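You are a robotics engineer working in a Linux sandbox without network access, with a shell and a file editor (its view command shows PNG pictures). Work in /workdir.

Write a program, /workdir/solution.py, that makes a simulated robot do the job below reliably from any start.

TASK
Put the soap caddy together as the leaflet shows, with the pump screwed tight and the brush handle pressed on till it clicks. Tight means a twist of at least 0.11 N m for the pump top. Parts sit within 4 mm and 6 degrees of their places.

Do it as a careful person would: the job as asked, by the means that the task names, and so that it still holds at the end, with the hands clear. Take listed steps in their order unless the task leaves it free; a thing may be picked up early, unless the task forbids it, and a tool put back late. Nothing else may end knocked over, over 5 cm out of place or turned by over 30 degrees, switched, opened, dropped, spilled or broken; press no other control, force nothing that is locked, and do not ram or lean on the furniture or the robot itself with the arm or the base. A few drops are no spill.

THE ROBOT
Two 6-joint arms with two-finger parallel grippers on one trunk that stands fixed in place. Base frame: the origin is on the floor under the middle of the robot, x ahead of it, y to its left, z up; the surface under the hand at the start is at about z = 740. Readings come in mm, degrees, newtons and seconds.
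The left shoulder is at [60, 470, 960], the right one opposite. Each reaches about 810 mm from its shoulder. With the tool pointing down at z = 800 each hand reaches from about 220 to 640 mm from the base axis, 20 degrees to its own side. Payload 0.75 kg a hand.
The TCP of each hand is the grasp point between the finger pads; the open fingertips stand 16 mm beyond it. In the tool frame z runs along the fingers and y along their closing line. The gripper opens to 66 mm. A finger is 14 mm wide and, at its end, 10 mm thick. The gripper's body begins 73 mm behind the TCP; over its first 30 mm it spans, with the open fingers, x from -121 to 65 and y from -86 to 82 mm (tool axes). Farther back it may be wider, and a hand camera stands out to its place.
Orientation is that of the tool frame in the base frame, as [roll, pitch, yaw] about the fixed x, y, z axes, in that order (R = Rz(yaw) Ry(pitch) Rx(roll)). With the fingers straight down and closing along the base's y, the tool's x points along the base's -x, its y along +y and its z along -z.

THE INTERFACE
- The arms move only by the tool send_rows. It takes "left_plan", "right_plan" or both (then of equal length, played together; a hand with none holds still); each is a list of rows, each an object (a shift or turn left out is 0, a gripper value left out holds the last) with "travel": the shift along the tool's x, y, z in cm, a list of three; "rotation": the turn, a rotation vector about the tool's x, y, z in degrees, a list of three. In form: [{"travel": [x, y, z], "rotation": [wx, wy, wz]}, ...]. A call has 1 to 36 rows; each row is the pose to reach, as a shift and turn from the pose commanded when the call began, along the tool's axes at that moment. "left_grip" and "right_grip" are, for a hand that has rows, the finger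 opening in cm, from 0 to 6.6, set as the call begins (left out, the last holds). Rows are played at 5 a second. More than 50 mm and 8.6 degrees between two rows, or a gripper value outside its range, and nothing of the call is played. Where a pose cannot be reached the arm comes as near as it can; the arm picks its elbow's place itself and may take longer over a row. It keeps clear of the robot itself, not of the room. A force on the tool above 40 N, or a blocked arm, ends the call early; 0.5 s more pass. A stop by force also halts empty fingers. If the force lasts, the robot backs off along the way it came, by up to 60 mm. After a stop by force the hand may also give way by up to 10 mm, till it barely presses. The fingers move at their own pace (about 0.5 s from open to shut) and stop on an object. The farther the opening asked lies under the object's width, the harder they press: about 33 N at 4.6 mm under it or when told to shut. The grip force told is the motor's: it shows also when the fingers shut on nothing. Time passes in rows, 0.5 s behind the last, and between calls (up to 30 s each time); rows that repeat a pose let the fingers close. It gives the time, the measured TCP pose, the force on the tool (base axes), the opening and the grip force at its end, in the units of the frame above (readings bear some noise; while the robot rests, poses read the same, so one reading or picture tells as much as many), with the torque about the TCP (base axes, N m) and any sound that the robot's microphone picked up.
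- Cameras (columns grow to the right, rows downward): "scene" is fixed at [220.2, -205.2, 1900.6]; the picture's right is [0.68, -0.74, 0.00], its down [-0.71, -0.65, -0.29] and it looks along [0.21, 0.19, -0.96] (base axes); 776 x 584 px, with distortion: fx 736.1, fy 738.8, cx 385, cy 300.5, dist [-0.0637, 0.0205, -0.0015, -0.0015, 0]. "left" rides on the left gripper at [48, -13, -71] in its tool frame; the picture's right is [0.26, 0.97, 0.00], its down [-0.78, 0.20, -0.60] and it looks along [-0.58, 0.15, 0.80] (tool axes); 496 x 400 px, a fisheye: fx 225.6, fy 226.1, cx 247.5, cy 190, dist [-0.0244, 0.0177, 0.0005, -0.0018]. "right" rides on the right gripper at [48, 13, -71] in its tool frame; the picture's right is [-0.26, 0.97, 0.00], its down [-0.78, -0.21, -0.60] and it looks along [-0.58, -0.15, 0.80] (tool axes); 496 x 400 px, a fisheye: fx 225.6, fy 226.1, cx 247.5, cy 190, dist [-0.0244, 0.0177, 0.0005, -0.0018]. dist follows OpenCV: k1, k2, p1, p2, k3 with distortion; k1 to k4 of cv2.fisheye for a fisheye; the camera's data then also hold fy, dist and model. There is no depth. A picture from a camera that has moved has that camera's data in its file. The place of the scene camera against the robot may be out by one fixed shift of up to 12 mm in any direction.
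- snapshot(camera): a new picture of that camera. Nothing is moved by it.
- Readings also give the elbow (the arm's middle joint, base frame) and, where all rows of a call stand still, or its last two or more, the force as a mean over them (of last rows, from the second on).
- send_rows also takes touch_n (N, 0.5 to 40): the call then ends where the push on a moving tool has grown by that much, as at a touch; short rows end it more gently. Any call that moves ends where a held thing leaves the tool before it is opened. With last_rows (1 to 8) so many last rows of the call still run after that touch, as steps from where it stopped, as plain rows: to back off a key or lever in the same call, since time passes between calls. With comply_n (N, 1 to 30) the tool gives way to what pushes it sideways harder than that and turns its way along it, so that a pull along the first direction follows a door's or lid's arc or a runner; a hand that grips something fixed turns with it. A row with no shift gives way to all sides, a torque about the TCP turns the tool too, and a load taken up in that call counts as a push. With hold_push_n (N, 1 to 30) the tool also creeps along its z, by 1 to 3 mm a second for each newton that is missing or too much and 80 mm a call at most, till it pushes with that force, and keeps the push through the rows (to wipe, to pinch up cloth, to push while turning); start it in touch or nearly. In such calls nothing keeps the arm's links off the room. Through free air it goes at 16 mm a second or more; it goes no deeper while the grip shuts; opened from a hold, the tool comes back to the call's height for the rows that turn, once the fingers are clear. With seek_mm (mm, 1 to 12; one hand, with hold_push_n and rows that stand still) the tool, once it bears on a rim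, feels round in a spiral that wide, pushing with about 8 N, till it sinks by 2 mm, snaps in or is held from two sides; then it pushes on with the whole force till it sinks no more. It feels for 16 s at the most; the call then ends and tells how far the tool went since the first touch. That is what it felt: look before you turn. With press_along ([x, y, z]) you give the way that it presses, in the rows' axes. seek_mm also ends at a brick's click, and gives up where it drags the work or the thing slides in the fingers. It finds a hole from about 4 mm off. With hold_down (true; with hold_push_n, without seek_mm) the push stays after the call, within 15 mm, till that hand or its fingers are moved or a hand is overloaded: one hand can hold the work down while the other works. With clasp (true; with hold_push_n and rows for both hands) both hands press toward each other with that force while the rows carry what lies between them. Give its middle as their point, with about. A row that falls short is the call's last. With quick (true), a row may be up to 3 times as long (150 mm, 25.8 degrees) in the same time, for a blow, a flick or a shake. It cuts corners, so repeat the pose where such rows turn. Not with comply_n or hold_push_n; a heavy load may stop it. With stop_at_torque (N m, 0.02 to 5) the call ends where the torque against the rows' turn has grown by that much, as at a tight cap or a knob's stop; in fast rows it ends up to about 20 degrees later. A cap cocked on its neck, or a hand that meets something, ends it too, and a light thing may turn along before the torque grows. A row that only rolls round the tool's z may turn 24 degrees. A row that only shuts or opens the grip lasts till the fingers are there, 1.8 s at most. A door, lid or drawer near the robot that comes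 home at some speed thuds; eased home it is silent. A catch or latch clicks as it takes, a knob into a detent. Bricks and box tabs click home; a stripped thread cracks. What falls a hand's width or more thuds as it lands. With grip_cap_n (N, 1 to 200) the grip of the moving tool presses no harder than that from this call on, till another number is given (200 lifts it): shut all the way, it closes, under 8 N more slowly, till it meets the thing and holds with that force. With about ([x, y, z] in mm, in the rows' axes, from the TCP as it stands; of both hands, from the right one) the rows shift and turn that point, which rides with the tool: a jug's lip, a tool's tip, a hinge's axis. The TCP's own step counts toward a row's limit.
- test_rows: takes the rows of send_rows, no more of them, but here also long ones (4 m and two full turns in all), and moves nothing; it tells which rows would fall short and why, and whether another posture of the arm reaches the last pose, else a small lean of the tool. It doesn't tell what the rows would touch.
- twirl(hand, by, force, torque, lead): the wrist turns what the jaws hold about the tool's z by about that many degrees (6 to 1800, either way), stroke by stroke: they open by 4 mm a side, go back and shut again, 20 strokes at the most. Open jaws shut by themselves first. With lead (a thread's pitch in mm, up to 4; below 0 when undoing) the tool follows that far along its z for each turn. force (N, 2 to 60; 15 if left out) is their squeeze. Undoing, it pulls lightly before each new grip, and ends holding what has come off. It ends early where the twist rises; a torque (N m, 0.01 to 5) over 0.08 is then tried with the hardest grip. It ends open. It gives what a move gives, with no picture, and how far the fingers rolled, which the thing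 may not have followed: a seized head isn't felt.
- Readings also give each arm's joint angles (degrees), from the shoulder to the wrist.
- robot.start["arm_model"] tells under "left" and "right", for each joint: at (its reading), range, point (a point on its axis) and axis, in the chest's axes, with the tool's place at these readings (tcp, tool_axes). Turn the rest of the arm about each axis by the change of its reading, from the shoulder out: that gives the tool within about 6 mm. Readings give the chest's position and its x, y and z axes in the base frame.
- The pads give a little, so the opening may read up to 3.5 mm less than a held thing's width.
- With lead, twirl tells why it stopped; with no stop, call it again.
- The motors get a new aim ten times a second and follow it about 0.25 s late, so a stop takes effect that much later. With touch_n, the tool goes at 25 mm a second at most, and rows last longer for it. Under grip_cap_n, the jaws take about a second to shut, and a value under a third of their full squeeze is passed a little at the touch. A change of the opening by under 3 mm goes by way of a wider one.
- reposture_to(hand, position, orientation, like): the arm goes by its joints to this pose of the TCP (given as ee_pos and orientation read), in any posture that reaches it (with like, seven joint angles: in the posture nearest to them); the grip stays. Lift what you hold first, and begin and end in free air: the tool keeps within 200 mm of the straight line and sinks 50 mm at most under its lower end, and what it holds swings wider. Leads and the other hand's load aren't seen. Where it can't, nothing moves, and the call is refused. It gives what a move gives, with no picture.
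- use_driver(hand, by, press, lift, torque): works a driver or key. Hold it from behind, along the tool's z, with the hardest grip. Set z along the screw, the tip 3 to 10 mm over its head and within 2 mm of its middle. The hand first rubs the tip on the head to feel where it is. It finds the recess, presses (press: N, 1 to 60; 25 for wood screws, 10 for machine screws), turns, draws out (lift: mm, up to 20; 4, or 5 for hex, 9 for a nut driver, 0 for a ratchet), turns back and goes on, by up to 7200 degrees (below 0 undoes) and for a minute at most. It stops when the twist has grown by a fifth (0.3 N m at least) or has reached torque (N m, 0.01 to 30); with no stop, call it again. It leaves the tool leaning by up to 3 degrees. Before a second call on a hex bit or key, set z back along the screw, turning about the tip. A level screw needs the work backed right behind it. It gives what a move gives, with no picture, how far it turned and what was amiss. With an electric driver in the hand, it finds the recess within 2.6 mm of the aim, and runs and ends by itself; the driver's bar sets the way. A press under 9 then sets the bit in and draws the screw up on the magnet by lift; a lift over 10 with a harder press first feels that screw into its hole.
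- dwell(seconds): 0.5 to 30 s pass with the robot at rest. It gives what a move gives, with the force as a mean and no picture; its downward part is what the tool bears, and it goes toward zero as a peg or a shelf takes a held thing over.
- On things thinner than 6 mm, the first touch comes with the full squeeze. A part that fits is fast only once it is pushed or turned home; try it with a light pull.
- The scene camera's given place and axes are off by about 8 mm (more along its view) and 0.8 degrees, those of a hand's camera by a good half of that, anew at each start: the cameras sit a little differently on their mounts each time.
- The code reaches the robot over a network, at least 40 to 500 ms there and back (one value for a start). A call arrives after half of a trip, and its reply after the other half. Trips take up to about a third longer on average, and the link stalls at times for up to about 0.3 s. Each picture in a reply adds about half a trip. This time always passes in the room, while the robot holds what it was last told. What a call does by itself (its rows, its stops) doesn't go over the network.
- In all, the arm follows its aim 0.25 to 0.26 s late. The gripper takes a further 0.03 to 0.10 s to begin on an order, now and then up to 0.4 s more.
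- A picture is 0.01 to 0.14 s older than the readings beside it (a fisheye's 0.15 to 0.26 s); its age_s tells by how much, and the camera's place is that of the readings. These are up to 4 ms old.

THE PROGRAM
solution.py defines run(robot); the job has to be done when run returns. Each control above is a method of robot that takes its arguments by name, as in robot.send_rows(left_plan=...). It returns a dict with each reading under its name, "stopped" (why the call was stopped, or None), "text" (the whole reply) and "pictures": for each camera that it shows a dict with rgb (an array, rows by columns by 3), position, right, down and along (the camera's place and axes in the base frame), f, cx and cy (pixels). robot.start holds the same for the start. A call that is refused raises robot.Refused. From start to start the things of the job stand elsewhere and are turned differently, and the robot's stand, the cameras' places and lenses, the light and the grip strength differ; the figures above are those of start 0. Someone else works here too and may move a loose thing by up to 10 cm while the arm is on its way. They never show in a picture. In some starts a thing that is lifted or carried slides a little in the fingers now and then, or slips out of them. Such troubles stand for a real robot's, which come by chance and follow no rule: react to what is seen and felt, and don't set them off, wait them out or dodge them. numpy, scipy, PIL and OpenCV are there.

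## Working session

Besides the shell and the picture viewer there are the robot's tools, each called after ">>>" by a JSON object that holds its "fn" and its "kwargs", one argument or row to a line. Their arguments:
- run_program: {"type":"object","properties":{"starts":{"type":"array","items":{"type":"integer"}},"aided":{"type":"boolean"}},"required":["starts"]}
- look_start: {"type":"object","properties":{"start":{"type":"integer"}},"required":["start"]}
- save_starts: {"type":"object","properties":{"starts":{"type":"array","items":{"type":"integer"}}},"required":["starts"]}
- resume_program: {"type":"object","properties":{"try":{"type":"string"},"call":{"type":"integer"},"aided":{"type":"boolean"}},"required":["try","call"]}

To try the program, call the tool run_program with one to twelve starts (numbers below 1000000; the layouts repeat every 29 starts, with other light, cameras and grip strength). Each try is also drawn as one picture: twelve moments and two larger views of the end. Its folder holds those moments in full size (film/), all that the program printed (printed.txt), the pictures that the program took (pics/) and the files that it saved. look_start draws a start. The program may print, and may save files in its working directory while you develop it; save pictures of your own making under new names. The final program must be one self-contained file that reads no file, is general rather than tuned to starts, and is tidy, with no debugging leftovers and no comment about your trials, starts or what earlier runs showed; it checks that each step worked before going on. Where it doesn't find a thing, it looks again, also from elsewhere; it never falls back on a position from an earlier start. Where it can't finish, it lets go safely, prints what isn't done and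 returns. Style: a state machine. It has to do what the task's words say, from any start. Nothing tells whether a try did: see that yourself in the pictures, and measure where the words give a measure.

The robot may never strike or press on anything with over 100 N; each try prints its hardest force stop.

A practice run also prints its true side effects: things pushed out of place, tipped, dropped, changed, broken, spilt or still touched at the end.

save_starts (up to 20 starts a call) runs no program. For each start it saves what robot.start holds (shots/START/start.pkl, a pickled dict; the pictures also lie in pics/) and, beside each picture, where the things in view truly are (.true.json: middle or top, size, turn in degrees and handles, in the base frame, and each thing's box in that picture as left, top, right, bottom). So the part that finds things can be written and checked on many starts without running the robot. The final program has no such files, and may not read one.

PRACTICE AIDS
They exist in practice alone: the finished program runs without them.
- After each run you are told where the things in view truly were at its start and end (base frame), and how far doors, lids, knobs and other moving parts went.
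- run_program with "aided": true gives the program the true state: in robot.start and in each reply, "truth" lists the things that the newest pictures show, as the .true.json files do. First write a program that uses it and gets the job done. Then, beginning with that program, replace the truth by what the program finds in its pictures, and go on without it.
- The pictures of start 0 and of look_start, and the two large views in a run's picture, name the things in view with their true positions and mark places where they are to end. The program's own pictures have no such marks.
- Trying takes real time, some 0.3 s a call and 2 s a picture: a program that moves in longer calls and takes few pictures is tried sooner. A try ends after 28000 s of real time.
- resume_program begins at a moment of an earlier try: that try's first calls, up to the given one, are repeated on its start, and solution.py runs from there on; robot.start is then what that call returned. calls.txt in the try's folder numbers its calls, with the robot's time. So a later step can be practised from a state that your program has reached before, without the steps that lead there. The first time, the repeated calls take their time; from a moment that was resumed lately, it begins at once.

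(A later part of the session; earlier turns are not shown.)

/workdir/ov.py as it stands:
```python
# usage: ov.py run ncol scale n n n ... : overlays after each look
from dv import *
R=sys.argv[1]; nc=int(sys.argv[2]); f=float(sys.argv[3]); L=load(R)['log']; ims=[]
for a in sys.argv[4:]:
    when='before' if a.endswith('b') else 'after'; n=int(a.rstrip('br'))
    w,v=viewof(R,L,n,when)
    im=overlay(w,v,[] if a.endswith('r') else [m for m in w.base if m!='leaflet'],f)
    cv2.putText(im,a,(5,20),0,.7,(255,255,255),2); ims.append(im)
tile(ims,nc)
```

View /workdir/runs/038_start124/film.png

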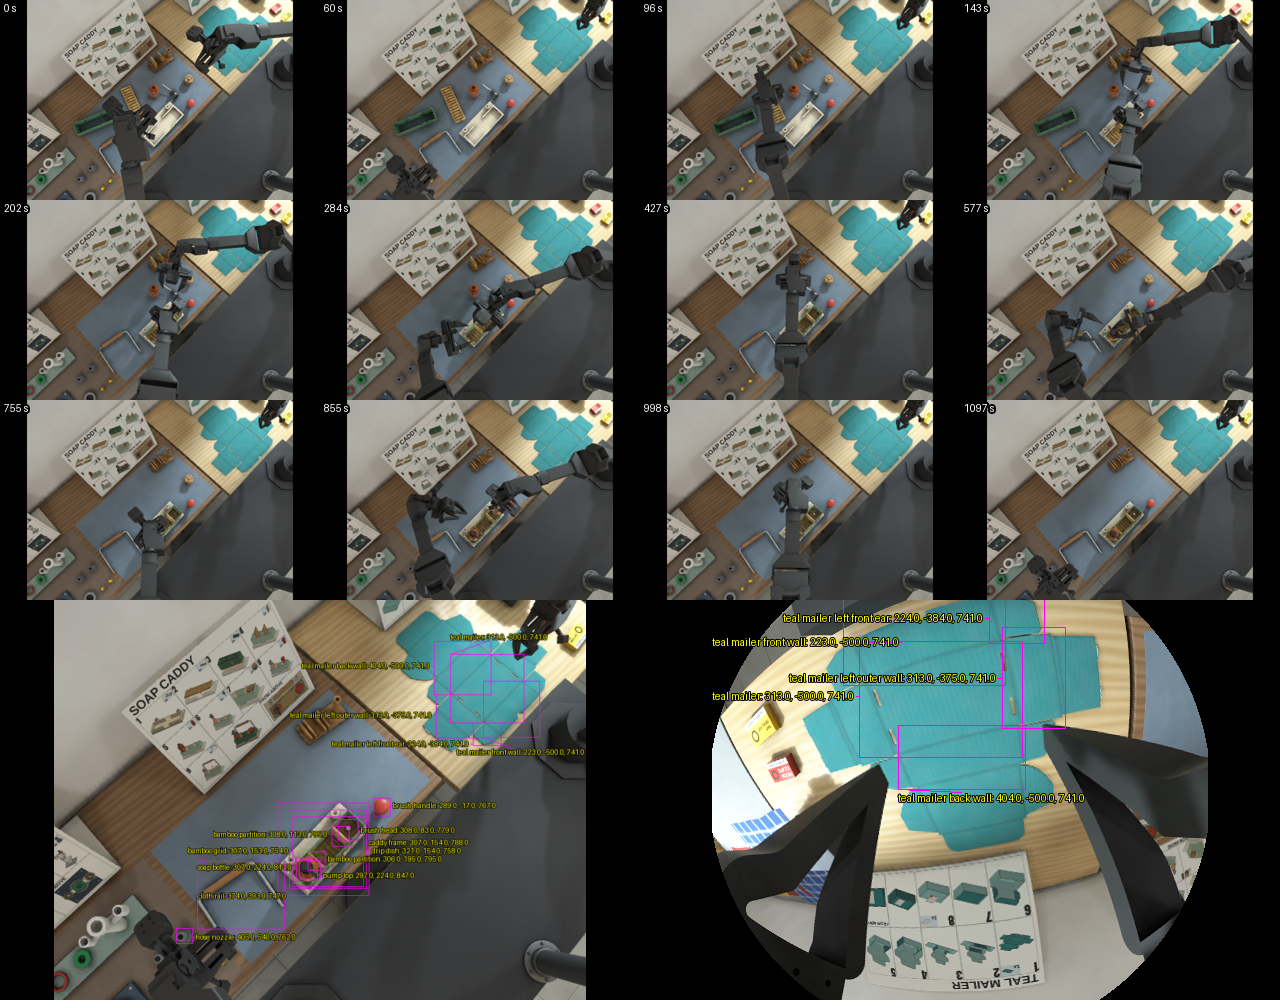

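```bash
cd /workdir; export OMP_NUM_THREADS=1 OPENBLAS_NUM_THREADS=1; python ov.py 038_start124 3 1.2 374r 375r 383r 384r 388r 410r
```

```text
(no output)
```

View /workdir/v/a.png

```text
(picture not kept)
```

```bash
cd /workdir; cat src/f_plan.py
```

```text
from e_world import *
# ---------------------------------------------------------------- grips and places

FINGERTIP = np.array([0.0, 0.0, 16.5])
WIDE = 66.0
X, Y = I3[0], I3[1]


class Grip(NamedTuple):
    tool: np.ndarray  # the tool's pose in the part's frame
    width: float
    opening: float  # with which the fingers come and go
    cost: float


def pinches(point, closing, toward, width, depth, leans, cost=0.0, berth=12.0):
    """Grips on a point, depth behind the fingertips: from the given direction, leaning about the closing line."""
    grips = []
    for lean in leans:
        z = from_vector(closing * lean) @ toward
        R = np.column_stack([np.cross(closing, z), closing, z])
        grips.append(Grip(pose(point - R @ (FINGERTIP - depth * UP), R), width, min(WIDE, width + berth), cost))
    return grips


def round_grips(height, width, depth, leans, cost=0.0, berth=12.0):
    """Grips from all sides on something that is round about the part's z."""
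    return [g for a in range(0, 360, 15) for g in pinches(height * UP, rot_z(a) @ Y, -UP, width, depth, leans, cost, berth)]


def plate_grips(point, closing, toward, width, cost):
    """Grips across a plate, with the fingertips level with its back, on which the point lies."""
    return [g for u in SIDES for lean in both_ways(48, 8)
            for g in pinches(point - toward * (1.2 + 0.06 * abs(lean)), u * closing, toward, width, 0, [lean], cost)]


STEEP = both_ways(60, 10)
SIDEWAYS, ASKEW = ([u * a for u in SIDES for a in leans] for leans in (range(75, 181, 15), range(45, 136, 15)))
GRIPS = {
    "grid": [g for x in (0, -8, 8, -14, 14, -35, 35, -60, 60, -85, 85) for g in plate_grips(x * X, Y, -UP, 57.8, abs(x) / 30)]
            + [g for u, v, x in itertools.product(SIDES, SIDES, (-60, -20, 20, 60))
               for g in pinches(np.array([x, 18 * v, 4]), u * UP, -v * Y, 8, 6, both_ways(45, 15), 1 + abs(x) / 30)],
    "frame": [g for u in SIDES for x in (0, -25, 25, -55, 55, -80, 80) for skew, z, depth in ((0, 42, 12), (-9, 50, 6), (9, 50, 6))
              for g in pinches(np.array([x, 0, z]), u * rot_x(skew) @ Y, rot_x(skew) @ -UP, 57.8, depth, both_ways(56, 8),
                               (x / 40) ** 2 + abs(skew) / 4)]
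             + [g for u, v, x in itertools.product(SIDES, SIDES, (0, -40, 40, -75, 75))
                for g in pinches(np.array([x, 27 * v, 30]), u * UP, -v * Y, 60, 12, both_ways(45, 15), 1 + (x / 50) ** 2)],
    "partition 1": [g for u in SIDES for y in (0, -14, 14) for z, cost in ((52, 0), (62, 0.7), (70, 2))
                    for g in pinches(np.array([0, y, z]), u * X, -UP, 5, 8, both_ways(70, 10), cost + abs(y) / 20, 14)]
                   + [g for u, v, z in itertools.product(SIDES, SIDES, (15, 37, 59))
                      for g in pinches(np.array([0, 17 * v, z]), u * X, -v * Y, 5, 8, both_ways(45, 15), 1, 14)]
                   + [g for v in SIDES for z in (10, 22, 37, 52, 66) for g in plate_grips(np.array([2.5 * v, 0, z]), Y, v * X, 51, 1 + abs(z - 37) / 30)],
    "bottle": round_grips(73, 48.6, 8, STEEP) + round_grips(103, 21.6, 6, STEEP, 1.0, 16) + round_grips(40, 48.6, 10, SIDEWAYS, 0.5),
    "head": round_grips(36.5, 9.2, 5, both_ways(25, 5), 0.0, 10) + round_grips(25.5, 47.7, 6, [*both_ways(60, 15), *SIDEWAYS], 1.0),
    "handle": round_grips(42, 39.6, 12, STEEP) + round_grips(43, 39.6, 7, [*STEEP, *SIDEWAYS], 0.7) + round_grips(9, 27, 7, SIDEWAYS, 1.0),
    "pump": round_grips(66, 29.5, 10, both_ways(140, 10)) + round_grips(38, 5, 5, ASKEW, 1.5) + round_grips(14, 5, 5, ASKEW, 3.0),
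    "rail": [g for x in (0, -22, 22, -44, 44) for a in range(0, 360, 10) for skew in (0, -20, 20, -35, 35)
             for g in pinches(np.array([x, 0, RAIL_BAR]), rot_x(a) @ Y, rot_x(a) @ -UP, 18, 7, [skew], abs(x) / 40 + abs(skew) / 30)],
}
GRIPS["partition 2"] = GRIPS["partition 1"]


class Place(NamedTuple):
    holder: object  # the part that takes it, or None for a pose in the base frame
    seat: np.ndarray  # its pose there
    gates: tuple = ()  # the heights over the seat at which it meets its guides
    turns: tuple = (0,)  # the turns about its own z that make no difference
    play: float = 0.0  # how far it can shift in its guides
    push: float = 5.0  # the newtons that take it home
    drop: float = 4.0  # from how high it falls home when let go

    @property
    def entry(self):
        return max(self.gates, default=0)

    def turned(self, angle):
        return self._replace(seat=self.seat @ pose(R=rot_z(angle)))


ROUND, TWO_WAYS = tuple(range(0, 360, 15)), (0, 180)
PLACES = {"grid": Place("dish", pose((0, CELL_Y, DISH_FLOOR)), (17,), TWO_WAYS, 1.3, drop=10),
          "frame": Place("dish", pose((0, CELL_Y, DISH_FLOOR + 8)), (9,), TWO_WAYS, 1.3),
          "partition 1": Place("frame", pose((-SLOT_X, 0, 0)), (60,), TWO_WAYS, 0.8),
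          "partition 2": Place("frame", pose((SLOT_X, 0, 0)), (60,), TWO_WAYS, 0.8),
          "bottle": Place("frame", pose((-CELL_X, 0, 0)), (74,), ROUND, 2.6),
          "pump": Place("bottle", pose((0, 0, 47.5)), (62.5, 5.5), ROUND, 0.8),
          "head": Place("frame", pose((CELL_X, 0, 0)), (60,), ROUND, 3.0),
          "handle": Place("head", pose((0, 0, 30.1)), (12,), ROUND, 0.3, 25),
          "rail": Place("dish", pose((0, SOCKET_Y, DISH_FLOOR)), (26,), TWO_WAYS, 0.8, 12)}


# ---------------------------------------------------------------- planning

def block(low, high, berth):
    s = Shape(berth)
    s.box(GROUND, low, high, 0)
    s.points = s.done().corners
    return s, I4


FURNITURE = [block((150, -900, 600), (1200, 900, TABLE), 0), block((-300, -700, 600), (178, 700, 835), 10)]
SIDE_BENCH, BENCH_BERTHS = block((150, 0, 600), (1200, 600, TABLE), 0)[0], (90, 25)
WORKSPACE = np.array([220.0, -430, TABLE]), np.array([780.0, 430, TABLE + 150])
STANDOFF, RISE, HOVER = 55.0, 35.0, 14.0


def other(hand):
    return HANDS[hand == "left"]


def clearance(moving, fixed, limit):
    """The least gap between two lists of things, less their berths, and limit at the most."""
    centres = np.array([apply(M, shape.middle) for shape, M in fixed])
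    sizes = np.array([shape.radius + shape.berth for shape, _ in fixed])
    for shape, M in moving:
        for i in np.flatnonzero(norm(centres - apply(M, shape.middle)) < sizes + shape.radius + shape.berth + limit):
            thing, D = fixed[i][0], inv(fixed[i][1]) @ M
            berth = shape.berth + thing.berth
            if (np.abs(apply(D, shape.middle) - thing.middle) < thing.high - thing.middle + shape.radius + berth + limit).all():
                limit = thing.gap(apply(D, shape.points), limit + berth) - berth
                limit = shape.gap(apply(inv(D), thing.points), limit + berth) - berth
    return limit


def strain(q):
    """How ill a posture suits fine work: stretched out, near a joint's end or with a straight wrist. Infinite if it is none."""
    if q is None or (q < JOINT_MIN).any() or (q > JOINT_MAX).any():
        return np.inf
    ends = np.maximum(0, 1 - np.minimum(q - JOINT_MIN, JOINT_MAX - q) / [10, 10, 25, 10, 10, 15])
    return 3 * ends @ ends + 4 * max(0, 1 - abs(q[4]) / 25) ** 2 + (q[3] / 90) ** 2 + 0.3 * (q[5] / 160) ** 2


def sunk(name, grip):
    """How far a part reaches in between the fingers, near enough to be touched by them."""
    x, y, z = (apply(inv(grip.tool), SHAPES[name].points) - FINGERTIP).T
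    return -z[(np.abs(x) < 9 - 0.3 * z) & (np.abs(y) > grip.width / 2 - 8) & (np.abs(y) < grip.opening / 2 + 12)].min(initial=-5)


def backed(M, distance):
    return M @ pose(-distance * UP)


class Planner:
    """Chooses ways and viewpoints that the arms reach and that keep clear of everything."""

    def __init__(self, world):
        self.world = world
        self.area = np.array([[250.0, -330], [600, 330]])
        self.bench_berth = BENCH_BERTHS[0]
        self.home = {hand: self.parking(hand) for hand in HANDS}

    def parking(self, hand):
        """The posture at the table's side in which an arm hides least of it from the scene camera."""
        eye, ahead = self.world.eye("scene")[:3, 3], inverse(hand, pose((300, SHOULDER[hand][1], 980), DOWN))
        rays = unit(np.stack(np.meshgrid(*np.linspace(*WORKSPACE, 16).T), -1).reshape(-1, 3) - eye)

        def cost(q):
            return np.isfinite(cast_all(arm_things(hand, q, WIDE), eye, rays)[0]).mean() + abs(q[0]) / 1000

        return min((ahead + [turn * np.sign(SHOULDER[hand][1]), 0, 0, 0, 0, 0] for turn in range(0, 81, 20)), key=cost)

    def loose(self, without=()):
        """The parts that no hand holds."""
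        return self.world.parts([*without, *(n for hand in HANDS for n in self.world.riders(hand))])

    def obstacles(self, without=()):
        """Those parts, the furniture, the benches to both sides, and all room where an unseen leaflet might stand."""
        benches = [(SIDE_BENCH, pose((0, y, self.bench_berth))) for y in (max(self.area[1, 1], 330) + 60, min(self.area[0, 1], -330) - 660)]
        wall = [(SHAPES["leaflet"], pose((self.area[1, 0] + 15, y, TABLE), rot_z(-90))) for y in (-210, 210)]
        return self.loose(without) + FURNITURE + benches + ([] if "leaflet" in self.world.base else wall)

    def load(self, hand):
        """The parts in a hand, with their poses in the tool's frame."""
        back = inv(self.world.where(hand))
        return [(SHAPES[n], back @ self.world.where(n)) for n in self.world.riders(hand)]

    def moving(self, hand, q, opening=None):
        things = arm_things(hand, q, self.world.opening[hand] if opening is None else opening)
        return things[:3] + [(shape, things[0][1] @ M) for shape, M in self.load(hand)]

    def goal(self, place):
        """The pose of a place; if its holder isn't in its own place yet, the pose that it will have."""
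        holder = place.holder
        if holder in PLACES and self.world.holder[holder] != PLACES[holder].holder:
            return self.goal(PLACES[holder]) @ place.seat
        return (I4 if holder is None else self.world.where(holder)) @ place.seat

    def miss(self, name):
        """How a part lies against its place, turned as near as may be: its shift where it enters its guide, and its turn."""
        place = PLACES[name]
        D = pose(-place.entry * UP) @ inv(self.goal(place)) @ self.world.where(name) @ pose(place.entry * UP)
        yaw = heading(D[:3, 0])
        return between(I4, D @ pose(R=rot_z(-yaw if place.turns == ROUND else wrapped(yaw, 180) - yaw)))

    def seated(self, name):
        """Whether a part is down in its guides; beside them or on top of them it would be farther off."""
        place, miss, corners = PLACES[name], self.miss(name), SHAPES[name].corners
        tipped = (corners @ from_vector(miss[3:])[2] - corners[:, 2]).max()
        return norm(miss[:2]) < place.play + 4.5 and -14 < miss[2] < place.drop - max(0, tipped - 2.5) and norm(miss[3:]) < 7

    def settle(self, name):
        """Enters a seated part as resting in its place."""
        world, place, miss = self.world, PLACES[name], self.miss(name)
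        M = world.where(name) if place.turns == ROUND else self.goal(place) @ nudge(miss)
        world.put(name, M, place.holder, [1, 1, 1, 1, 1, 3 if place.turns == ROUND else 0.6])
        seat = place.seat @ pose(R=rot_z(heading((inv(self.goal(place)) @ M)[:3, 0]) * (place.turns == ROUND)))
        lean = 0.3 if name in ("grid", "frame", "bottle", "head") else 2
        world.expect(name, seat, [place.play + 0.5, place.play + 0.5, 20 if name == "pump" else 0.3, lean, lean, 20])

    def rise(self, name):
        """How far a part has to go straight up to be clear of the others."""
        M, others = self.world.where(name), self.loose([name] + self.world.riders(name))
        return next((h for h in np.arange(RISE, 120, 10) if clearance([(SHAPES[name], shifted(M, h * UP))], others, 6) >= 6), RISE)

    # -- ways

    def raised(self, hand, q, height):
        """A posture with the tool that much higher, drawn in if it has to be."""
        M = shifted(forward(hand, q), height * UP)
        inward = unit((SHOULDER[hand] - backed(M, HAND)[:3, 3]) * [1, 1, 0])
        for pull in range(0, 200, 10):
            lifted = inverse(hand, shifted(M, pull * inward), q)
            if lifted is not None and lifted[2] > min(q[2], 30) and (lifted[3:] > JOINT_MIN[3:]).all() and (lifted[3:] < JOINT_MAX[3:]).all():
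                return lifted
        return q

    def route(self, hand, end, opening=None):
        """Postures that lead an arm to the posture end, well clear of things; None if there are none."""
        start = self.world.joints(hand)
        fixed = self.obstacles() + self.moving(other(hand), self.world.joints(other(hand))) + self.world.arm(other(hand))[3:]
        load, opening = self.load(hand), self.world.opening[hand] if opening is None else opening

        def gap(q, limit):
            things = arm_things(hand, q, opening)
            return clearance(things[:3] + [(shape, things[0][1] @ M) for shape, M in load], fixed, limit)

        def length(a, b):
            return np.abs(b - a) @ [9, 9, 7, 3, 4, 2.5]

        ends = [(start, gap(start, 20)), (end, gap(end, 20))]
        if ends[1][1] < 0:
            return None

        @functools.lru_cache(maxsize=None)
        def free(a, b, margin):
            a, b, done = np.array(a), np.array(b), 0.0
            while done < length(a, b):
                q = a + (b - a) * done / length(a, b)
                need = min(margin, *(g - 1.5 + 0.05 * length(q, e) for e, g in ends))
                room = gap(q, need + 45) - need
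                if room < 0:
                    return False
                done += max(room, 10)
            return True

        heights = (70, 120, 180) if self.world.lost else (0, 30, 70, 120, 180)
        outs, ins = ([self.raised(hand, q, h) for h in heights] for q in (start, end))
        ways = [[start, a, b, end] for a in outs for b in ins]
        ways += [[start, a, c, b, end] for a in outs for b in ins for c in (self.raised(hand, (a + b) / 2, 90), self.home[hand])]
        ways.sort(key=lambda way: sum(length(a, b) + 40 * (length(a, b) > 1) for a, b in zip(way, way[1:])))
        for margin, way in itertools.product((20, 8), ways):
            if all(free(tuple(a), tuple(b), margin) for a, b in zip(way, way[1:])):
                return [b for a, b in zip(way, way[1:]) if length(a, b) > 1] or [end]
        return None

    # -- viewpoints

    def viewpoint(self, hand, subjects, point, keep_off=(), shun=()):
        """The posture from which a hand's camera tells most about how the subjects (shapes with poses) lie at a point.

        keep_off are things to come, which it leaves room for and looks past; shun are postures not to take again.
        """
        world = self.world
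        fixed = self.obstacles()
        sight = unit(np.array([-0.36, 0, 0.93]))
        options = []
        for azimuth, slope, distance, roll in itertools.product(range(0, 360, 30), (20, 35, 55), (160, 210, 270, 340), range(0, 360, 90)):
            R = rot_z(azimuth) @ rot_y(90 + slope) @ rot_z(roll) @ aligning(sight, UP)
            M = pose(point - R @ (distance * sight + world.mount(hand)[:3, 3]), R)
            q = inverse(hand, M)
            if strain(q) < 4 and all(np.abs(q - s).max() > 25 for s in shun):
                options.append((q, M))
        hiding = self.loose() + list(keep_off[:3]) + list(subjects)
        scored = []
        for q, M in options:
            eye = M @ world.mount(hand)
            doubt = sum(np.linalg.inv(self.information(eye, hiding + [(finger_shape(WIDE), M)], *s, point)) for s in subjects)
            weights = np.array([1, 1, 0.5, 1, 1, 1])
            scored.append((np.log(np.diag(doubt) @ weights) + 0.15 * strain(q) + 0.002 * np.abs(q - world.joints(hand)).max(), q))
        for _, q in sorted(scored, key=lambda s: s[0]):
            things = arm_things(hand, q, WIDE)[:3]
            if clearance(things, fixed, 15) >= 15 and clearance(things, keep_off, 10) >= 10:
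                return q
        return None

    @staticmethod
    def information(eye, things, shape, M, point):
        """What the edges of a shape that are in sight tell about its shift at a point and its turn."""
        points, stretches, _ = shape.samples(apply(inv(M), eye[:3, 3]))
        step = len(points) // 60 + 1
        points, stretches = apply(M, points[::step]), stretches[::step] @ M[:3, :3].T * step
        far, rays = norm(points - eye[:3, 3]), unit(points - eye[:3, 3])
        local = rays @ eye[:3, :3]
        seen = (local[:, 2] > 0.55) & (np.abs(local[:, 1]) < 0.7) & (cast_all(things, eye[:3, 3], rays)[0] > far - 1.5)
        across = np.cross(stretches, rays)[seen]
        rates = np.c_[unit(across), np.radians(np.cross(points[seen] - point, unit(across)))]
        return (rates.T * norm(across) * (150 / far[seen]) ** 3) @ rates / 10 + np.eye(6) / 4


class Leg(NamedTuple):
    """A move of a part in one grip. With a grip of no width the part is dragged."""

    cost: float
    hand: str
    grip: Grip
    place: Place
    then: object = None  # the leg of the other hand, which takes the part over in the air


class Moves:
    """Finds the cheapest way to bring a part to its place: in one grip, from hand to hand, or by a spot on the table."""

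    def __init__(self, planner, name, failed):
        """failed are legs that led to trouble; grips like theirs cost more."""
        world = planner.world
        self.planner, self.world, self.name, self.shape, self.failed = planner, world, name, SHAPES[name], failed
        self.others, self.obstacles = (things([name] + world.riders(name)) for things in (planner.loose, planner.obstacles))
        self.source, self.memo = Place(None, world.where(name), (planner.rise(name) - HOVER,)), {}
        self.ends = [Place(None, planner.goal(PLACES[name].turned(a)), PLACES[name].gates, (a,)) for a in PLACES[name].turns]
        self.holder = world.holder[name] if world.holder[name] in HANDS else None
        self.all = self.legs(GRIPS[name])
        self.first = self.all
        if self.holder:
            width = world.opening[self.holder]
            grip = Grip(inv(self.source.seat) @ world.where(self.holder), width, min(WIDE, width + 12), 0)
            self.first = [Leg(0, self.holder, grip, self.source)]

    def legs(self, grips):
        return [Leg(g.cost + self.shyness(hand, g), hand, g, self.source) for hand in HANDS for g in grips]

    def shyness(self, hand, grip):
        return 1.5 * sum(leg.hand == hand and np.abs((leg.grip.tool - grip.tool) * [50, 50, 50, 1]).max() < 15 for leg in self.failed)

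    # -- costs

    def remembered(self, function, leg, place):
        if place is self.source and self.holder:
            return 0.0
        M, lift = place.seat @ leg.grip.tool, max(RISE, place.entry + HOVER)
        key = function.__name__, leg.hand, lift, leg.grip.width, (np.round(M[:3] * [50, 50, 50, 1]) + 0.0).tobytes()
        if key not in self.memo:
            self.memo[key] = function(leg, M, lift, place)
        return self.memo[key]

    def reach(self, leg, place):
        """The cost of the postures that grip the part at a place, come and go there, and rise from there."""
        def reach(leg, M, lift, _):
            cost = 0.5 * (1 + M[2, 2]) + strain(inverse(leg.hand, M)) if M[2, 2] < 0.2 else np.inf
            if cost < np.inf and strain(inverse(leg.hand, backed(M, STANDOFF))) < np.inf:
                return cost + 0.3 * strain(inverse(leg.hand, shifted(M, (lift + 6) * UP)))
            return np.inf

        return self.remembered(reach, leg, place)

    def room(self, leg, place):
        """The cost of how near those postures come to things."""
        def room(leg, M, lift, place):
            least, grip = 10, leg.grip
            for N, lifted in [(backed(M, d), False) for d in (0, 15, STANDOFF)] + [(shifted(M, f * lift * UP), True) for f in (0, 0.5, 1)]:
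                q = inverse(leg.hand, N)
                if q is None:
                    return np.inf
                things = arm_things(leg.hand, q, grip.width if lifted else grip.opening)[:3]
                things[0] = things[0][0], shifted(N, 3 * UP)  # the fingertips may touch what the part stands on
                least = clearance(things, self.obstacles, least)
                if not lifted and not (leg.hand == self.holder and leg.grip is self.first[0].grip):
                    least = clearance([(finger_shape(grip.opening), N), things[1]], [(self.shape, place.seat)], least - 2) + 2
                if least < 1:
                    return np.inf
            return 4 / least - 0.4

        return self.remembered(room, leg, place)

    def ranked(self, legs, *also):
        """The legs that can be done, the cheapest first, with the costs at their places and at those other places."""
        heap = [(leg.cost + sum(self.reach(leg, p) for p in (*also, leg.place)), i, False) for i, leg in enumerate(legs)]
        heapq.heapify(heap)
        while heap and heap[0][0] < np.inf:
            cost, i, whole = heapq.heappop(heap)
            if whole:
                yield legs[i]._replace(cost=cost)
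                continue
            for place in (*also, legs[i].place):
                cost += self.room(legs[i], place) if cost < np.inf else 0
            heapq.heappush(heap, (cost, i, True))

    def cheapest(self, legs, count):
        """For each hand the cheapest so many of the legs that differ in their grips."""
        found = {}
        for hand in HANDS:
            goal = len(found) + count
            for leg in self.ranked([leg for leg in legs if leg.hand == hand]):
                found.setdefault((hand, id(leg.grip)), leg)
                if len(found) == goal:
                    break
        return list(found.values())

    def to_ends(self, legs):
        return [leg._replace(place=end) for leg in legs for end in self.ends]

    def true_end(self, leg):
        return leg._replace(place=PLACES[self.name].turned(*leg.place.turns))

    # -- ways

    def direct(self):
        legs = [leg for leg in self.first if self.reach(leg, self.source) < np.inf]
        if self.holder:
            legs = [leg._replace(cost=2 * self.shyness(leg.hand, leg.grip)) for leg in legs]
        leg = next(self.ranked(self.to_ends(legs), self.source), None)
        return leg and self.true_end(leg)

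    def handover(self):
        """The first leg of a way from hand to hand, at the cost of both."""
        takes = self.cheapest(self.first, 120)
        gives = self.cheapest(self.to_ends([leg for leg in self.all if leg.grip.tool[2, 2] < 0.2 and leg.hand != self.holder]), 120)
        if not takes or not gives:
            return None
        A, B = (np.array([leg.grip.tool for leg in legs]) for legs in (takes, gives))
        apart = (A[:, :3, 2] @ B[:, :3, 2].T < 0.45) & (norm((A @ [0, 0, 8, 1])[:, None] - B @ [0, 0, 8, 1]) > 17)
        pairs = sorted((takes[i].cost + gives[j].cost, i, j) for i, j in zip(*np.nonzero(apart)) if takes[i].hand != gives[j].hand)
        fitting = []
        for cost, i, j in pairs[:1500]:
            a, b = ([(shape, backed(leg.grip.tool, d)) for d in (0, 25) for shape in (finger_shape(leg.grip.opening), BODY[leg.hand])]
                    for leg in (takes[i], gives[j]))
            gap = clearance(a[:2], b[:2], 15)
            gap = min(clearance(a[:2], b[2:], gap), clearance(a[2:], b[:2], gap)) if gap > 5 else gap
            if gap > 5:
                fitting.append((cost + 15 / gap - 1, takes[i], gives[j]))
            if len(fitting) == 25:
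                break
        meetings = [(cost + extra + self.reach(a, spot) + self.reach(b, spot), a, b, spot)
                    for cost, a, b in sorted(fitting, key=lambda f: f[0])[:10] for extra, spot in self.meeting_spots(a, b)]
        best = None
        for cost, a, b, spot in sorted(meetings, key=lambda m: m[0])[:300]:
            if cost < (best.cost if best else np.inf) and clearance([(self.shape, spot.seat)], self.obstacles, 25) >= 25:
                cost += 3 * (self.room(a, spot) + self.room(b, spot))
                if cost < (best.cost if best else np.inf):
                    best = Leg(cost, a.hand, a.grip, spot, self.true_end(b))
        return best

    def meeting_spots(self, a, b):
        """Places low over the table where two grips come from their arms' own sides, each with the cost of its height."""
        left, right = (leg.grip.tool[:3, 2] for leg in sorted((a, b), key=lambda leg: leg.hand))
        across, ahead = unit(right - left), unit(right + left + 1e-3)
        ahead = unit(ahead - across * (ahead @ across))
        random, low, high = self.world.random, *self.planner.area
        for _ in range(100):
            R = from_vector(random.normal(0, 18, 3)) @ rot_y(random.uniform(110, 190)) @ np.array([np.cross(across, ahead), across, ahead])
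            middle = random.uniform((low[0] + 70, -120, TABLE + 50), (low[0] + 260, 120, TABLE + 220))
            yield (middle[2] - TABLE - 50) / 120, Place(None, pose(middle - R @ self.shape.middle, R))

    def by_table(self, takes, rest, seats):
        """The cheapest of the takes with a seat on the table as its end, at the cost of both legs."""
        gives = self.cheapest(self.to_ends(self.from_above(self.all, rest)), 25)
        ways = []
        for seat in itertools.islice(seats, 300 if takes and gives else 0):
            spot = Place(None, seat)
            ways.append((sum(min(leg.cost + self.reach(leg, spot) for leg in legs) for legs in (takes, gives)), spot))
        best = None
        for cost, spot in sorted(ways, key=lambda w: w[0])[:25]:
            if cost < (best.cost if best else np.inf):
                first, second = (next(self.ranked([leg._replace(place=spot) for leg in legs]), None) for legs in (takes, gives))
                if first and second and (not best or first.cost + second.cost < best.cost):
                    best = first._replace(cost=first.cost + second.cost)
        return best

    @staticmethod
    def from_above(legs, rest):
        """The legs whose grips suit a part that lies on the table in that way."""
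        return [leg for leg in legs if (rest @ leg.grip.tool)[2, 2] < -0.4
                and apply(rest @ leg.grip.tool, finger_shape(leg.grip.opening).corners)[:, 2].min() > -2]

    def within(self, seat, gap):
        corners = apply(seat, self.shape.corners)[:, :2]
        return (corners > self.planner.area[0]).all() and (corners < self.planner.area[1]).all() \
            and clearance([(self.shape, seat)], self.others, gap) >= gap

    def free_seats(self, rest):
        random = self.world.random
        seats = (resting(self.name, rest, random.uniform(*self.planner.area), random.uniform(0, 360)) for _ in range(4000))
        return (seat for seat in seats if self.within(seat, 25))

    def detour(self):
        """A leg that sets the part down on a free spot."""
        legs = [self.by_table(self.cheapest(self.from_above(self.first, rest), 25), rest, self.free_seats(rest)) for rest in RESTS[self.name][0]]
        return min(filter(None, legs), key=lambda leg: leg.cost, default=None)

    def aside(self):
        """A leg that just sets the held part down in easy reach: as it rests best or, failing that, as it hangs."""
        hanging, hand = pose(R=self.source.seat[:3, :3]), self.holder
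        for rest in (*RESTS[self.name][0], shifted(hanging, -apply(hanging, self.shape.corners)[:, 2].min() * UP)):
            legs = [leg._replace(place=Place(None, seat), cost=norm(seat[:3, 3] - SHOULDER[hand]) / 50)
                    for leg in self.from_above(self.first, rest) for seat in itertools.islice(self.free_seats(rest), 100)]
            for leg in self.ranked(legs):
                return leg
        return None

    def drag(self):
        """A leg that slides a flat part over the table, with the fingertips on top of it."""
        M, random = self.source.seat, self.world.random
        corners, middle = apply(M, self.shape.corners), apply(M, self.shape.middle)
        if self.holder or corners[:, 2].max() > TABLE + 11:
            return None
        top = corners[np.argsort(corners[:, 2])[-4:]]
        points = [top.mean(0) + f * (corner - top.mean(0)) for corner in top for f in (0.2, 0.5, 0.7)]
        grips = [g._replace(tool=inv(M) @ g.tool) for point, a, lean in itertools.product(points, range(0, 360, 20), (-60, -45, -30, 30, 45, 60))
                 for g in pinches(point + 7.3 * abs(np.sin(np.radians(lean))) * UP, rot_z(a) @ Y, -UP, 0, 0, [lean], 0, 4)]

        def seats():
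            for shift, turn in zip(random.uniform(-120, 120, (1500, 2)), random.uniform(-50, 50, 1500)):
                way = [shifted(*spun(M, middle, [f * turn]), [*(f * shift), 0]) for f in (1, 0.7, 0.4, 0.15)]
                if all(self.within(N, gap) for N, gap in zip(way, (15, 10, 6, 2))):
                    yield way[0]

        return self.by_table(self.cheapest(self.legs(grips), 25), shifted(M, -np.r_[M[:2, 3], TABLE]), seats())

    def best(self, toll):
        """The first leg of the cheapest way, or None; a second leg costs toll more."""
        best = self.direct()
        for way, extra in ((self.detour, toll), (self.handover, toll), (self.drag, toll + 4)):
            if not best or best.cost > extra + 1.5:
                leg = way()
                if leg and (not best or leg.cost + extra < best.cost):
                    best = leg._replace(cost=leg.cost + extra)
        return best
```

```bash
cd /workdir; cat src/b_shape.py
```

```text
from a_geo import *
# ---------------------------------------------------------------- shapes

GROUND, CREAM, BAMBOO, GREEN, BROWN, ORANGE, RED, WOOD, BRISTLE, STEEL, BLACK, WHITE, ROBOT = range(13)


class Shape:
    """A thing as convex solids, with the edges that a camera can find on it and the extra berth that it is given."""

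    def __init__(self, berth=0.0):
        self.solids, self.edges, self.outlines, self.berth = [], [], [], berth

    def solid(self, material, corners):
        corners = np.array(corners, float)
        planes = ConvexHull(corners).equations
        planes = planes[np.unique(np.round(planes, 3), axis=0, return_index=True)[1]]
        middle = (corners.min(0) + corners.max(0)) / 2
        self.solids.append((material, corners, planes, middle, norm(corners - middle).max()))

    def line(self, a, b, step=5.0):
        a, b = np.array(a, float), np.array(b, float)
        n = max(1, round(norm(b - a) / step))
        self.edges += [np.r_[a + (i + 0.5) / n * (b - a), (b - a) / n, 0] for i in range(n)]

    def box(self, material, a, b, step=5.0):
        corners = np.array(list(itertools.product(*zip(a, b))), float)
        self.solid(material, corners)
        for i, bit in itertools.product(range(8), (1, 2, 4)):
            if step and not i & bit:
                self.line(corners[i], corners[i | bit], step)

    def circle(self, r, z, M=I4, smooth=False):
        """A round edge; a smooth one shows only where it is part of the outline."""
        n = int(12 + 0.8 * r)
        for a in np.arange(n) * 2 * np.pi / n:
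            along = np.array([-np.sin(a), np.cos(a), 0]) * 2 * np.pi * r / n
            self.edges.append(np.r_[apply(M, [r * np.cos(a), r * np.sin(a), z]), M[:3, :3] @ along, smooth])

    def turned(self, material, profile, M=I4, step=4.0):
        """A convex body of revolution about M's z through the profile's (radius, height) pairs."""
        a = np.arange(20) * np.pi / 10
        self.solid(material, apply(M, np.vstack([np.c_[r * np.cos(a), r * np.sin(a), z + 0 * a] for r, z in profile])))
        for (r0, z0), (r1, z1) in zip(profile, profile[1:]):
            length = np.hypot(r1 - r0, z1 - z0)
            n = max(1, round(length / step)) if step else 0
            for f in (np.arange(n) + 0.5) / max(n, 1):
                self.outlines.append(np.r_[M[:3].T.ravel(), r0 + f * (r1 - r0), z0 + f * (z1 - z0), (r1 - r0) / (z1 - z0), length / n])

    def done(self):
        self.edges, self.outlines = np.reshape(self.edges, (-1, 7)), np.reshape(self.outlines, (-1, 16))
        self.corners = np.vstack([s[1] for s in self.solids])
        self.low, self.high = self.corners.min(0), self.corners.max(0)
        self.middle = (self.low + self.high) / 2
        self.radius = norm(self.corners - self.middle).max()
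        self.planes = np.vstack([s[2] for s in self.solids])
        self.firsts = np.cumsum([0] + [len(s[2]) for s in self.solids[:-1]])
        return self

    def points(self):
        """Points along the edges of the solids, the farther apart the wider the berth."""
        step, points = 3.5 + self.berth, [self.corners]
        for _, corners, *_ in self.solids:
            hull = ConvexHull(corners)
            for face, (simplex, neighbours) in enumerate(zip(hull.simplices, hull.neighbors)):
                for i, other in enumerate(neighbours):
                    if other > face and hull.equations[face, :3] @ hull.equations[other, :3] < 0.9999:
                        a, b = corners[np.delete(simplex, i)]
                        points.append(np.linspace(a, b, 2 + int(norm(b - a) / step)))
        points = np.vstack(points)
        return points[np.unique(np.round(points / (0.7 * step)), axis=0, return_index=True)[1]]

    def skin(self):
        """Points just under the surface, each followed by its material."""
        random, points = np.random.default_rng(0), []
        hulls = [ConvexHull(s[1]) for s in self.solids]
        total = sum(hull.area**0.7 for hull in hulls)
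        for (material, corners, *_), hull in zip(self.solids, hulls):
            faces = corners[hull.simplices]
            area = norm(np.cross(faces[:, 1] - faces[:, 0], faces[:, 2] - faces[:, 0]))
            k = random.choice(len(faces), int(240 * hull.area**0.7 / total), p=area / area.sum())
            on = np.einsum("nk,nkj->nj", random.dirichlet([0.6] * 3, len(k)), faces[k])
            points.append(np.c_[on - hull.equations[k, :3], np.full(len(k), material)])
        return np.vstack(points)

    def samples(self, eye):
        """Points on the edges and on the round outlines seen from eye, the stretch each stands for, and which are smooth."""
        points, stretches = [self.edges[:, :3]], [self.edges[:, 3:6]]
        axes, origin = self.outlines[:, :9].reshape(-1, 3, 3), self.outlines[:, 9:12]
        r, z, slope, length = self.outlines[:, 12:].T
        c = np.einsum("nij,nj->ni", axes, eye - origin)
        cos = (r - slope * (z - c[:, 2])) / (np.hypot(c[:, 0], c[:, 1]) + 1e-9)
        there = np.abs(cos) < 0.97
        for side in (-1, 1):
            a = np.arctan2(c[:, 1], c[:, 0]) + side * np.arccos(np.clip(cos, -1, 1))
            point = np.c_[r * np.cos(a), r * np.sin(a), z]
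            along = unit(np.c_[slope * np.cos(a), slope * np.sin(a), 1 + 0 * a]) * length[:, None]
            points.append((np.einsum("nij,ni->nj", axes, point) + origin)[there])
            stretches.append(np.einsum("nij,ni->nj", axes, along)[there])
        points = np.vstack(points)
        return points, np.vstack(stretches), np.r_[self.edges[:, 6], np.zeros(len(points) - len(self.edges))] > 0

    def cast(self, eye, rays):
        """How far unit rays from eye go till they meet the shape, and the material there. Solids of GROUND don't show."""
        far, what = np.full(len(rays), np.inf), np.zeros(len(rays), int)
        for material, _, planes, middle, radius in (s for s in self.solids if s[0] != GROUND):
            v = middle - eye
            k = np.flatnonzero(v @ v - np.maximum(rays @ v, 0) ** 2 < radius**2)
            rate = rays[k] @ planes[:, :3].T
            t = -(planes[:, :3] @ eye + planes[:, 3]) / np.where(rate == 0, 1e-12, rate)
            enter, leave = np.where(rate < 0, t, 0).max(1), np.where(rate >= 0, t, np.inf).min(1)
            hit = (enter < leave) & (enter < far[k])
            far[k[hit]], what[k[hit]] = enter[hit], material
        return far, what

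    def distances(self, points):
        """A lower bound of each point's distance from the shape, below zero inside."""
        return np.maximum.reduceat(self.planes[:, :3] @ points.T + self.planes[:, 3:], self.firsts).min(0)

    def gap(self, points, limit):
        """The least of those distances, and limit at the most."""
        return self.distances(points[(np.abs(points - self.middle) < self.high - self.middle + limit).all(1)]).min(initial=limit)


SIDES = (-1, 1)
CELL_Y, DISH_FLOOR, SOCKET_X, SOCKET_Y, SOCKET_TOP = -13.9, 10.0, 80.2, 37.2, 36.0
SLOT_X, CELL_X, RAIL_BAR = 41.1, 70.6, 135.2


def dish_shape():
    s = Shape()
    s.box(CREAM, (-113, -52, 0), (113, 52, 8))
    for u in SIDES:
        s.box(CREAM, (u * 101.2, CELL_Y - 35.5, 8), (u * 108.1, CELL_Y + 35.5, 26.9), 0)
        for x, y in ((101.2, 30.2), (108.1, 35.5)):
            s.line((u * x, CELL_Y - y, 26.9), (u * x, CELL_Y + y, 26.9))
            for v in SIDES:
                s.line((u * 23.3, CELL_Y + v * y, 26.9), (u * x, CELL_Y + v * y, 26.9))
                s.line((u * 23.3, CELL_Y + v * y, 8), (u * 23.3, CELL_Y + v * y, 26.9))
        for v in SIDES:
            s.box(CREAM, (u * 23.3, CELL_Y + v * 30.2, 8), (u * 108.1, CELL_Y + v * 35.5, 26.9), 0)
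        socket = pose((u * SOCKET_X, SOCKET_Y, 0))
        s.turned(CREAM, [(10.4, 8), (10.4, SOCKET_TOP)], socket)
        s.circle(10.4, SOCKET_TOP, socket)
        s.circle(6.2, SOCKET_TOP, socket)
    return s.done()


def grid_shape():
    s = Shape()
    s.box(BAMBOO, (-100, -28.9, 0), (100, 28.9, 8))
    return s.done()


def frame_shape():
    s = Shape()
    for u in SIDES:
        s.box(GREEN, (-100, u * 26.3, 0), (100, u * 28.9, 60), 0)
        s.box(GREEN, (u * 97.5, -28.9, 0), (u * 100, 28.9, 60), 0)
        for z, (x, y) in itertools.product((0, 60), ((100, 28.9), (97.5, 26.3))):
            s.line((-x, u * y, z), (x, u * y, z))
            s.line((u * x, -y, z), (u * x, y, z))
        for v in SIDES:
            s.line((u * 100, v * 28.9, 0), (u * 100, v * 28.9, 60))
            for w in SIDES:
                s.box(GREEN, (u * SLOT_X + w * 3.3, v * 22.8, 0), (u * SLOT_X + w * 5.7, v * 26.3, 59.2), 0)
                s.line((u * SLOT_X + w * 3.3, v * 22.8, 59.2), (u * SLOT_X + w * 3.3, v * 26.3, 59.2))
    return s.done()


def partition_shape():
    s = Shape()
    s.box(BAMBOO, (-2.5, -25.5, 0), (2.5, 25.5, 74), 4)
    return s.done()


STAND_SLOTS = (pose((-50.1, 0, 8)), pose((-5.0, 0, 8)))


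def stand_shape():
    s = Shape()
    s.box(BROWN, (-70, -30, 0), (70, 30, 7.7))
    post = pose((46.3, 0, 0))
    s.turned(BROWN, [(10.5, 7.7), (10.5, 82)], post)
    s.circle(10.5, 82, post)
    s.circle(4.6, 82, post)
    for slot, u in itertools.product(STAND_SLOTS, SIDES):
        s.box(BROWN, (slot[0, 3] + u * 3.3, -28, 7.7), (slot[0, 3] + u * 9.8, 28, 26), 0)
        s.line((slot[0, 3] + u * 9.8, -28, 26), (slot[0, 3] + u * 9.8, 28, 26))
    return s.done()


def bottle_shape():
    s = Shape()
    s.turned(ORANGE, [(24.3, 0), (24.3, 83), (12.6, 93.6)])
    s.turned(ORANGE, [(10.8, 93.6), (10.8, 110)])
    for r, z in ((24.3, 0), (10.8, 110), (8.3, 110)):
        s.circle(r, z)
    s.circle(24.3, 83, smooth=True)
    return s.done()


def head_shape():
    s = Shape()
    s.turned(BRISTLE, [(20.5, 0), (20.5, 21)], step=0)
    s.turned(WOOD, [(23.85, 21), (23.85, 30.1)])
    s.turned(STEEL, [(4.6, 30.1), (4.6, 42)])
    for r, z in ((23.85, 21), (23.85, 30.1), (4.6, 42)):
        s.circle(r, z)
    return s.done()


def handle_shape():
    s = Shape()
    s.turned(RED, [(13.5, 0), (13.5, 8), (12.9, 16), (12.1, 23)])
    s.turned(RED, [(12.1, 23), (15.3, 30), (19.4, 36), (19.8, 42), (19.8, 48), (15.8, 53), (9.2, 55)], step=2)
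    s.circle(13.5, 0)
    for r, z in ((19.4, 36), (19.8, 48), (15.8, 53), (9.2, 55)):
        s.circle(r, z, smooth=True)
    return s.done()


def rail_shape():
    s = Shape()
    bar = pose((0, 0, RAIL_BAR), rot_y(90))
    s.turned(WOOD, [(9, -56), (9, 56)], bar)
    for u in SIDES:
        leg = pose((u * SOCKET_X, 0, 0))
        s.turned(STEEL, [(3.8, 0), (3.8, RAIL_BAR - 12)], leg)
        s.turned(STEEL, [(3.8, u * 56), (3.8, u * 68)], bar)
        s.turned(STEEL, [(4, -9), (4, 9)], pose((u * 75.5, 0, RAIL_BAR - 4.7), rot_y(-45 * u)), 0)
        s.circle(3.8, 0, leg)
        s.circle(9, u * 56, bar)
    return s.done()


def with_nozzle(s):
    s.box(BLACK, (-3.7, -35.3, 94), (3.7, -10, 100.3), 4)
    return s.done()


def pump_body():
    s = Shape()
    s.turned(WHITE, [(2.5, 0), (2.5, 57.4)])
    s.turned(BLACK, [(14.75, 57.4), (14.75, 75)])
    s.turned(STEEL, [(4.6, 75), (4.6, 89.9)])
    s.turned(BLACK, [(10.6, 89.9), (10.6, 100.3)])
    for r, z in ((2.5, 0), (14.75, 57.4), (14.75, 75), (10.6, 89.9), (10.6, 100.3)):
        s.circle(r, z)
    return s


def leaflet_shape():
    s = Shape(berth=6)
    corners = [(-210, 0, 2.5), (210, 0, 2.5), (210, 147, 263.5), (-210, 147, 263.5)]
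    s.solid(CREAM, corners + [(x, y + 3, z) for x, y, z in corners])
    for a, b in zip(corners, corners[1:] + corners[:1]):
        s.line(a, b, 12)
    drawings = {GREEN: ([(18, 238), (30, 246), (79, 229), (69, 206), (18, 222)], [(-62, 52), (5, 38), (-4, 24), (-62, 40)],
                        [(3, 145), (68, 122), (59, 108), (3, 122)]),
                BAMBOO: ([(100, 22), (150, 22), (150, 51), (100, 51)], [(-90, 234), (-81, 242), (-19, 220), (-27, 211)]),
                RED: ([(158, 27), (178, 27), (178, 47), (158, 47)],)}
    for material, outlines in drawings.items():
        for outline in outlines:
            s.solid(material, [(x, 0.491 * up - proud, 2.5 + 0.871 * up) for x, up in outline for proud in (0, 1)])
    return s.done()


SHAPES = {"leaflet": leaflet_shape(), "dish": dish_shape(), "grid": grid_shape(), "frame": frame_shape(),
          "stand": stand_shape(), "partition 1": partition_shape(), "partition 2": partition_shape(), "bottle": bottle_shape(),
          "head": head_shape(), "handle": handle_shape(), "rail": rail_shape(), "pump": with_nozzle(pump_body())}
NOZZLE, PUMP_BODY = with_nozzle(Shape()), pump_body().done()
```

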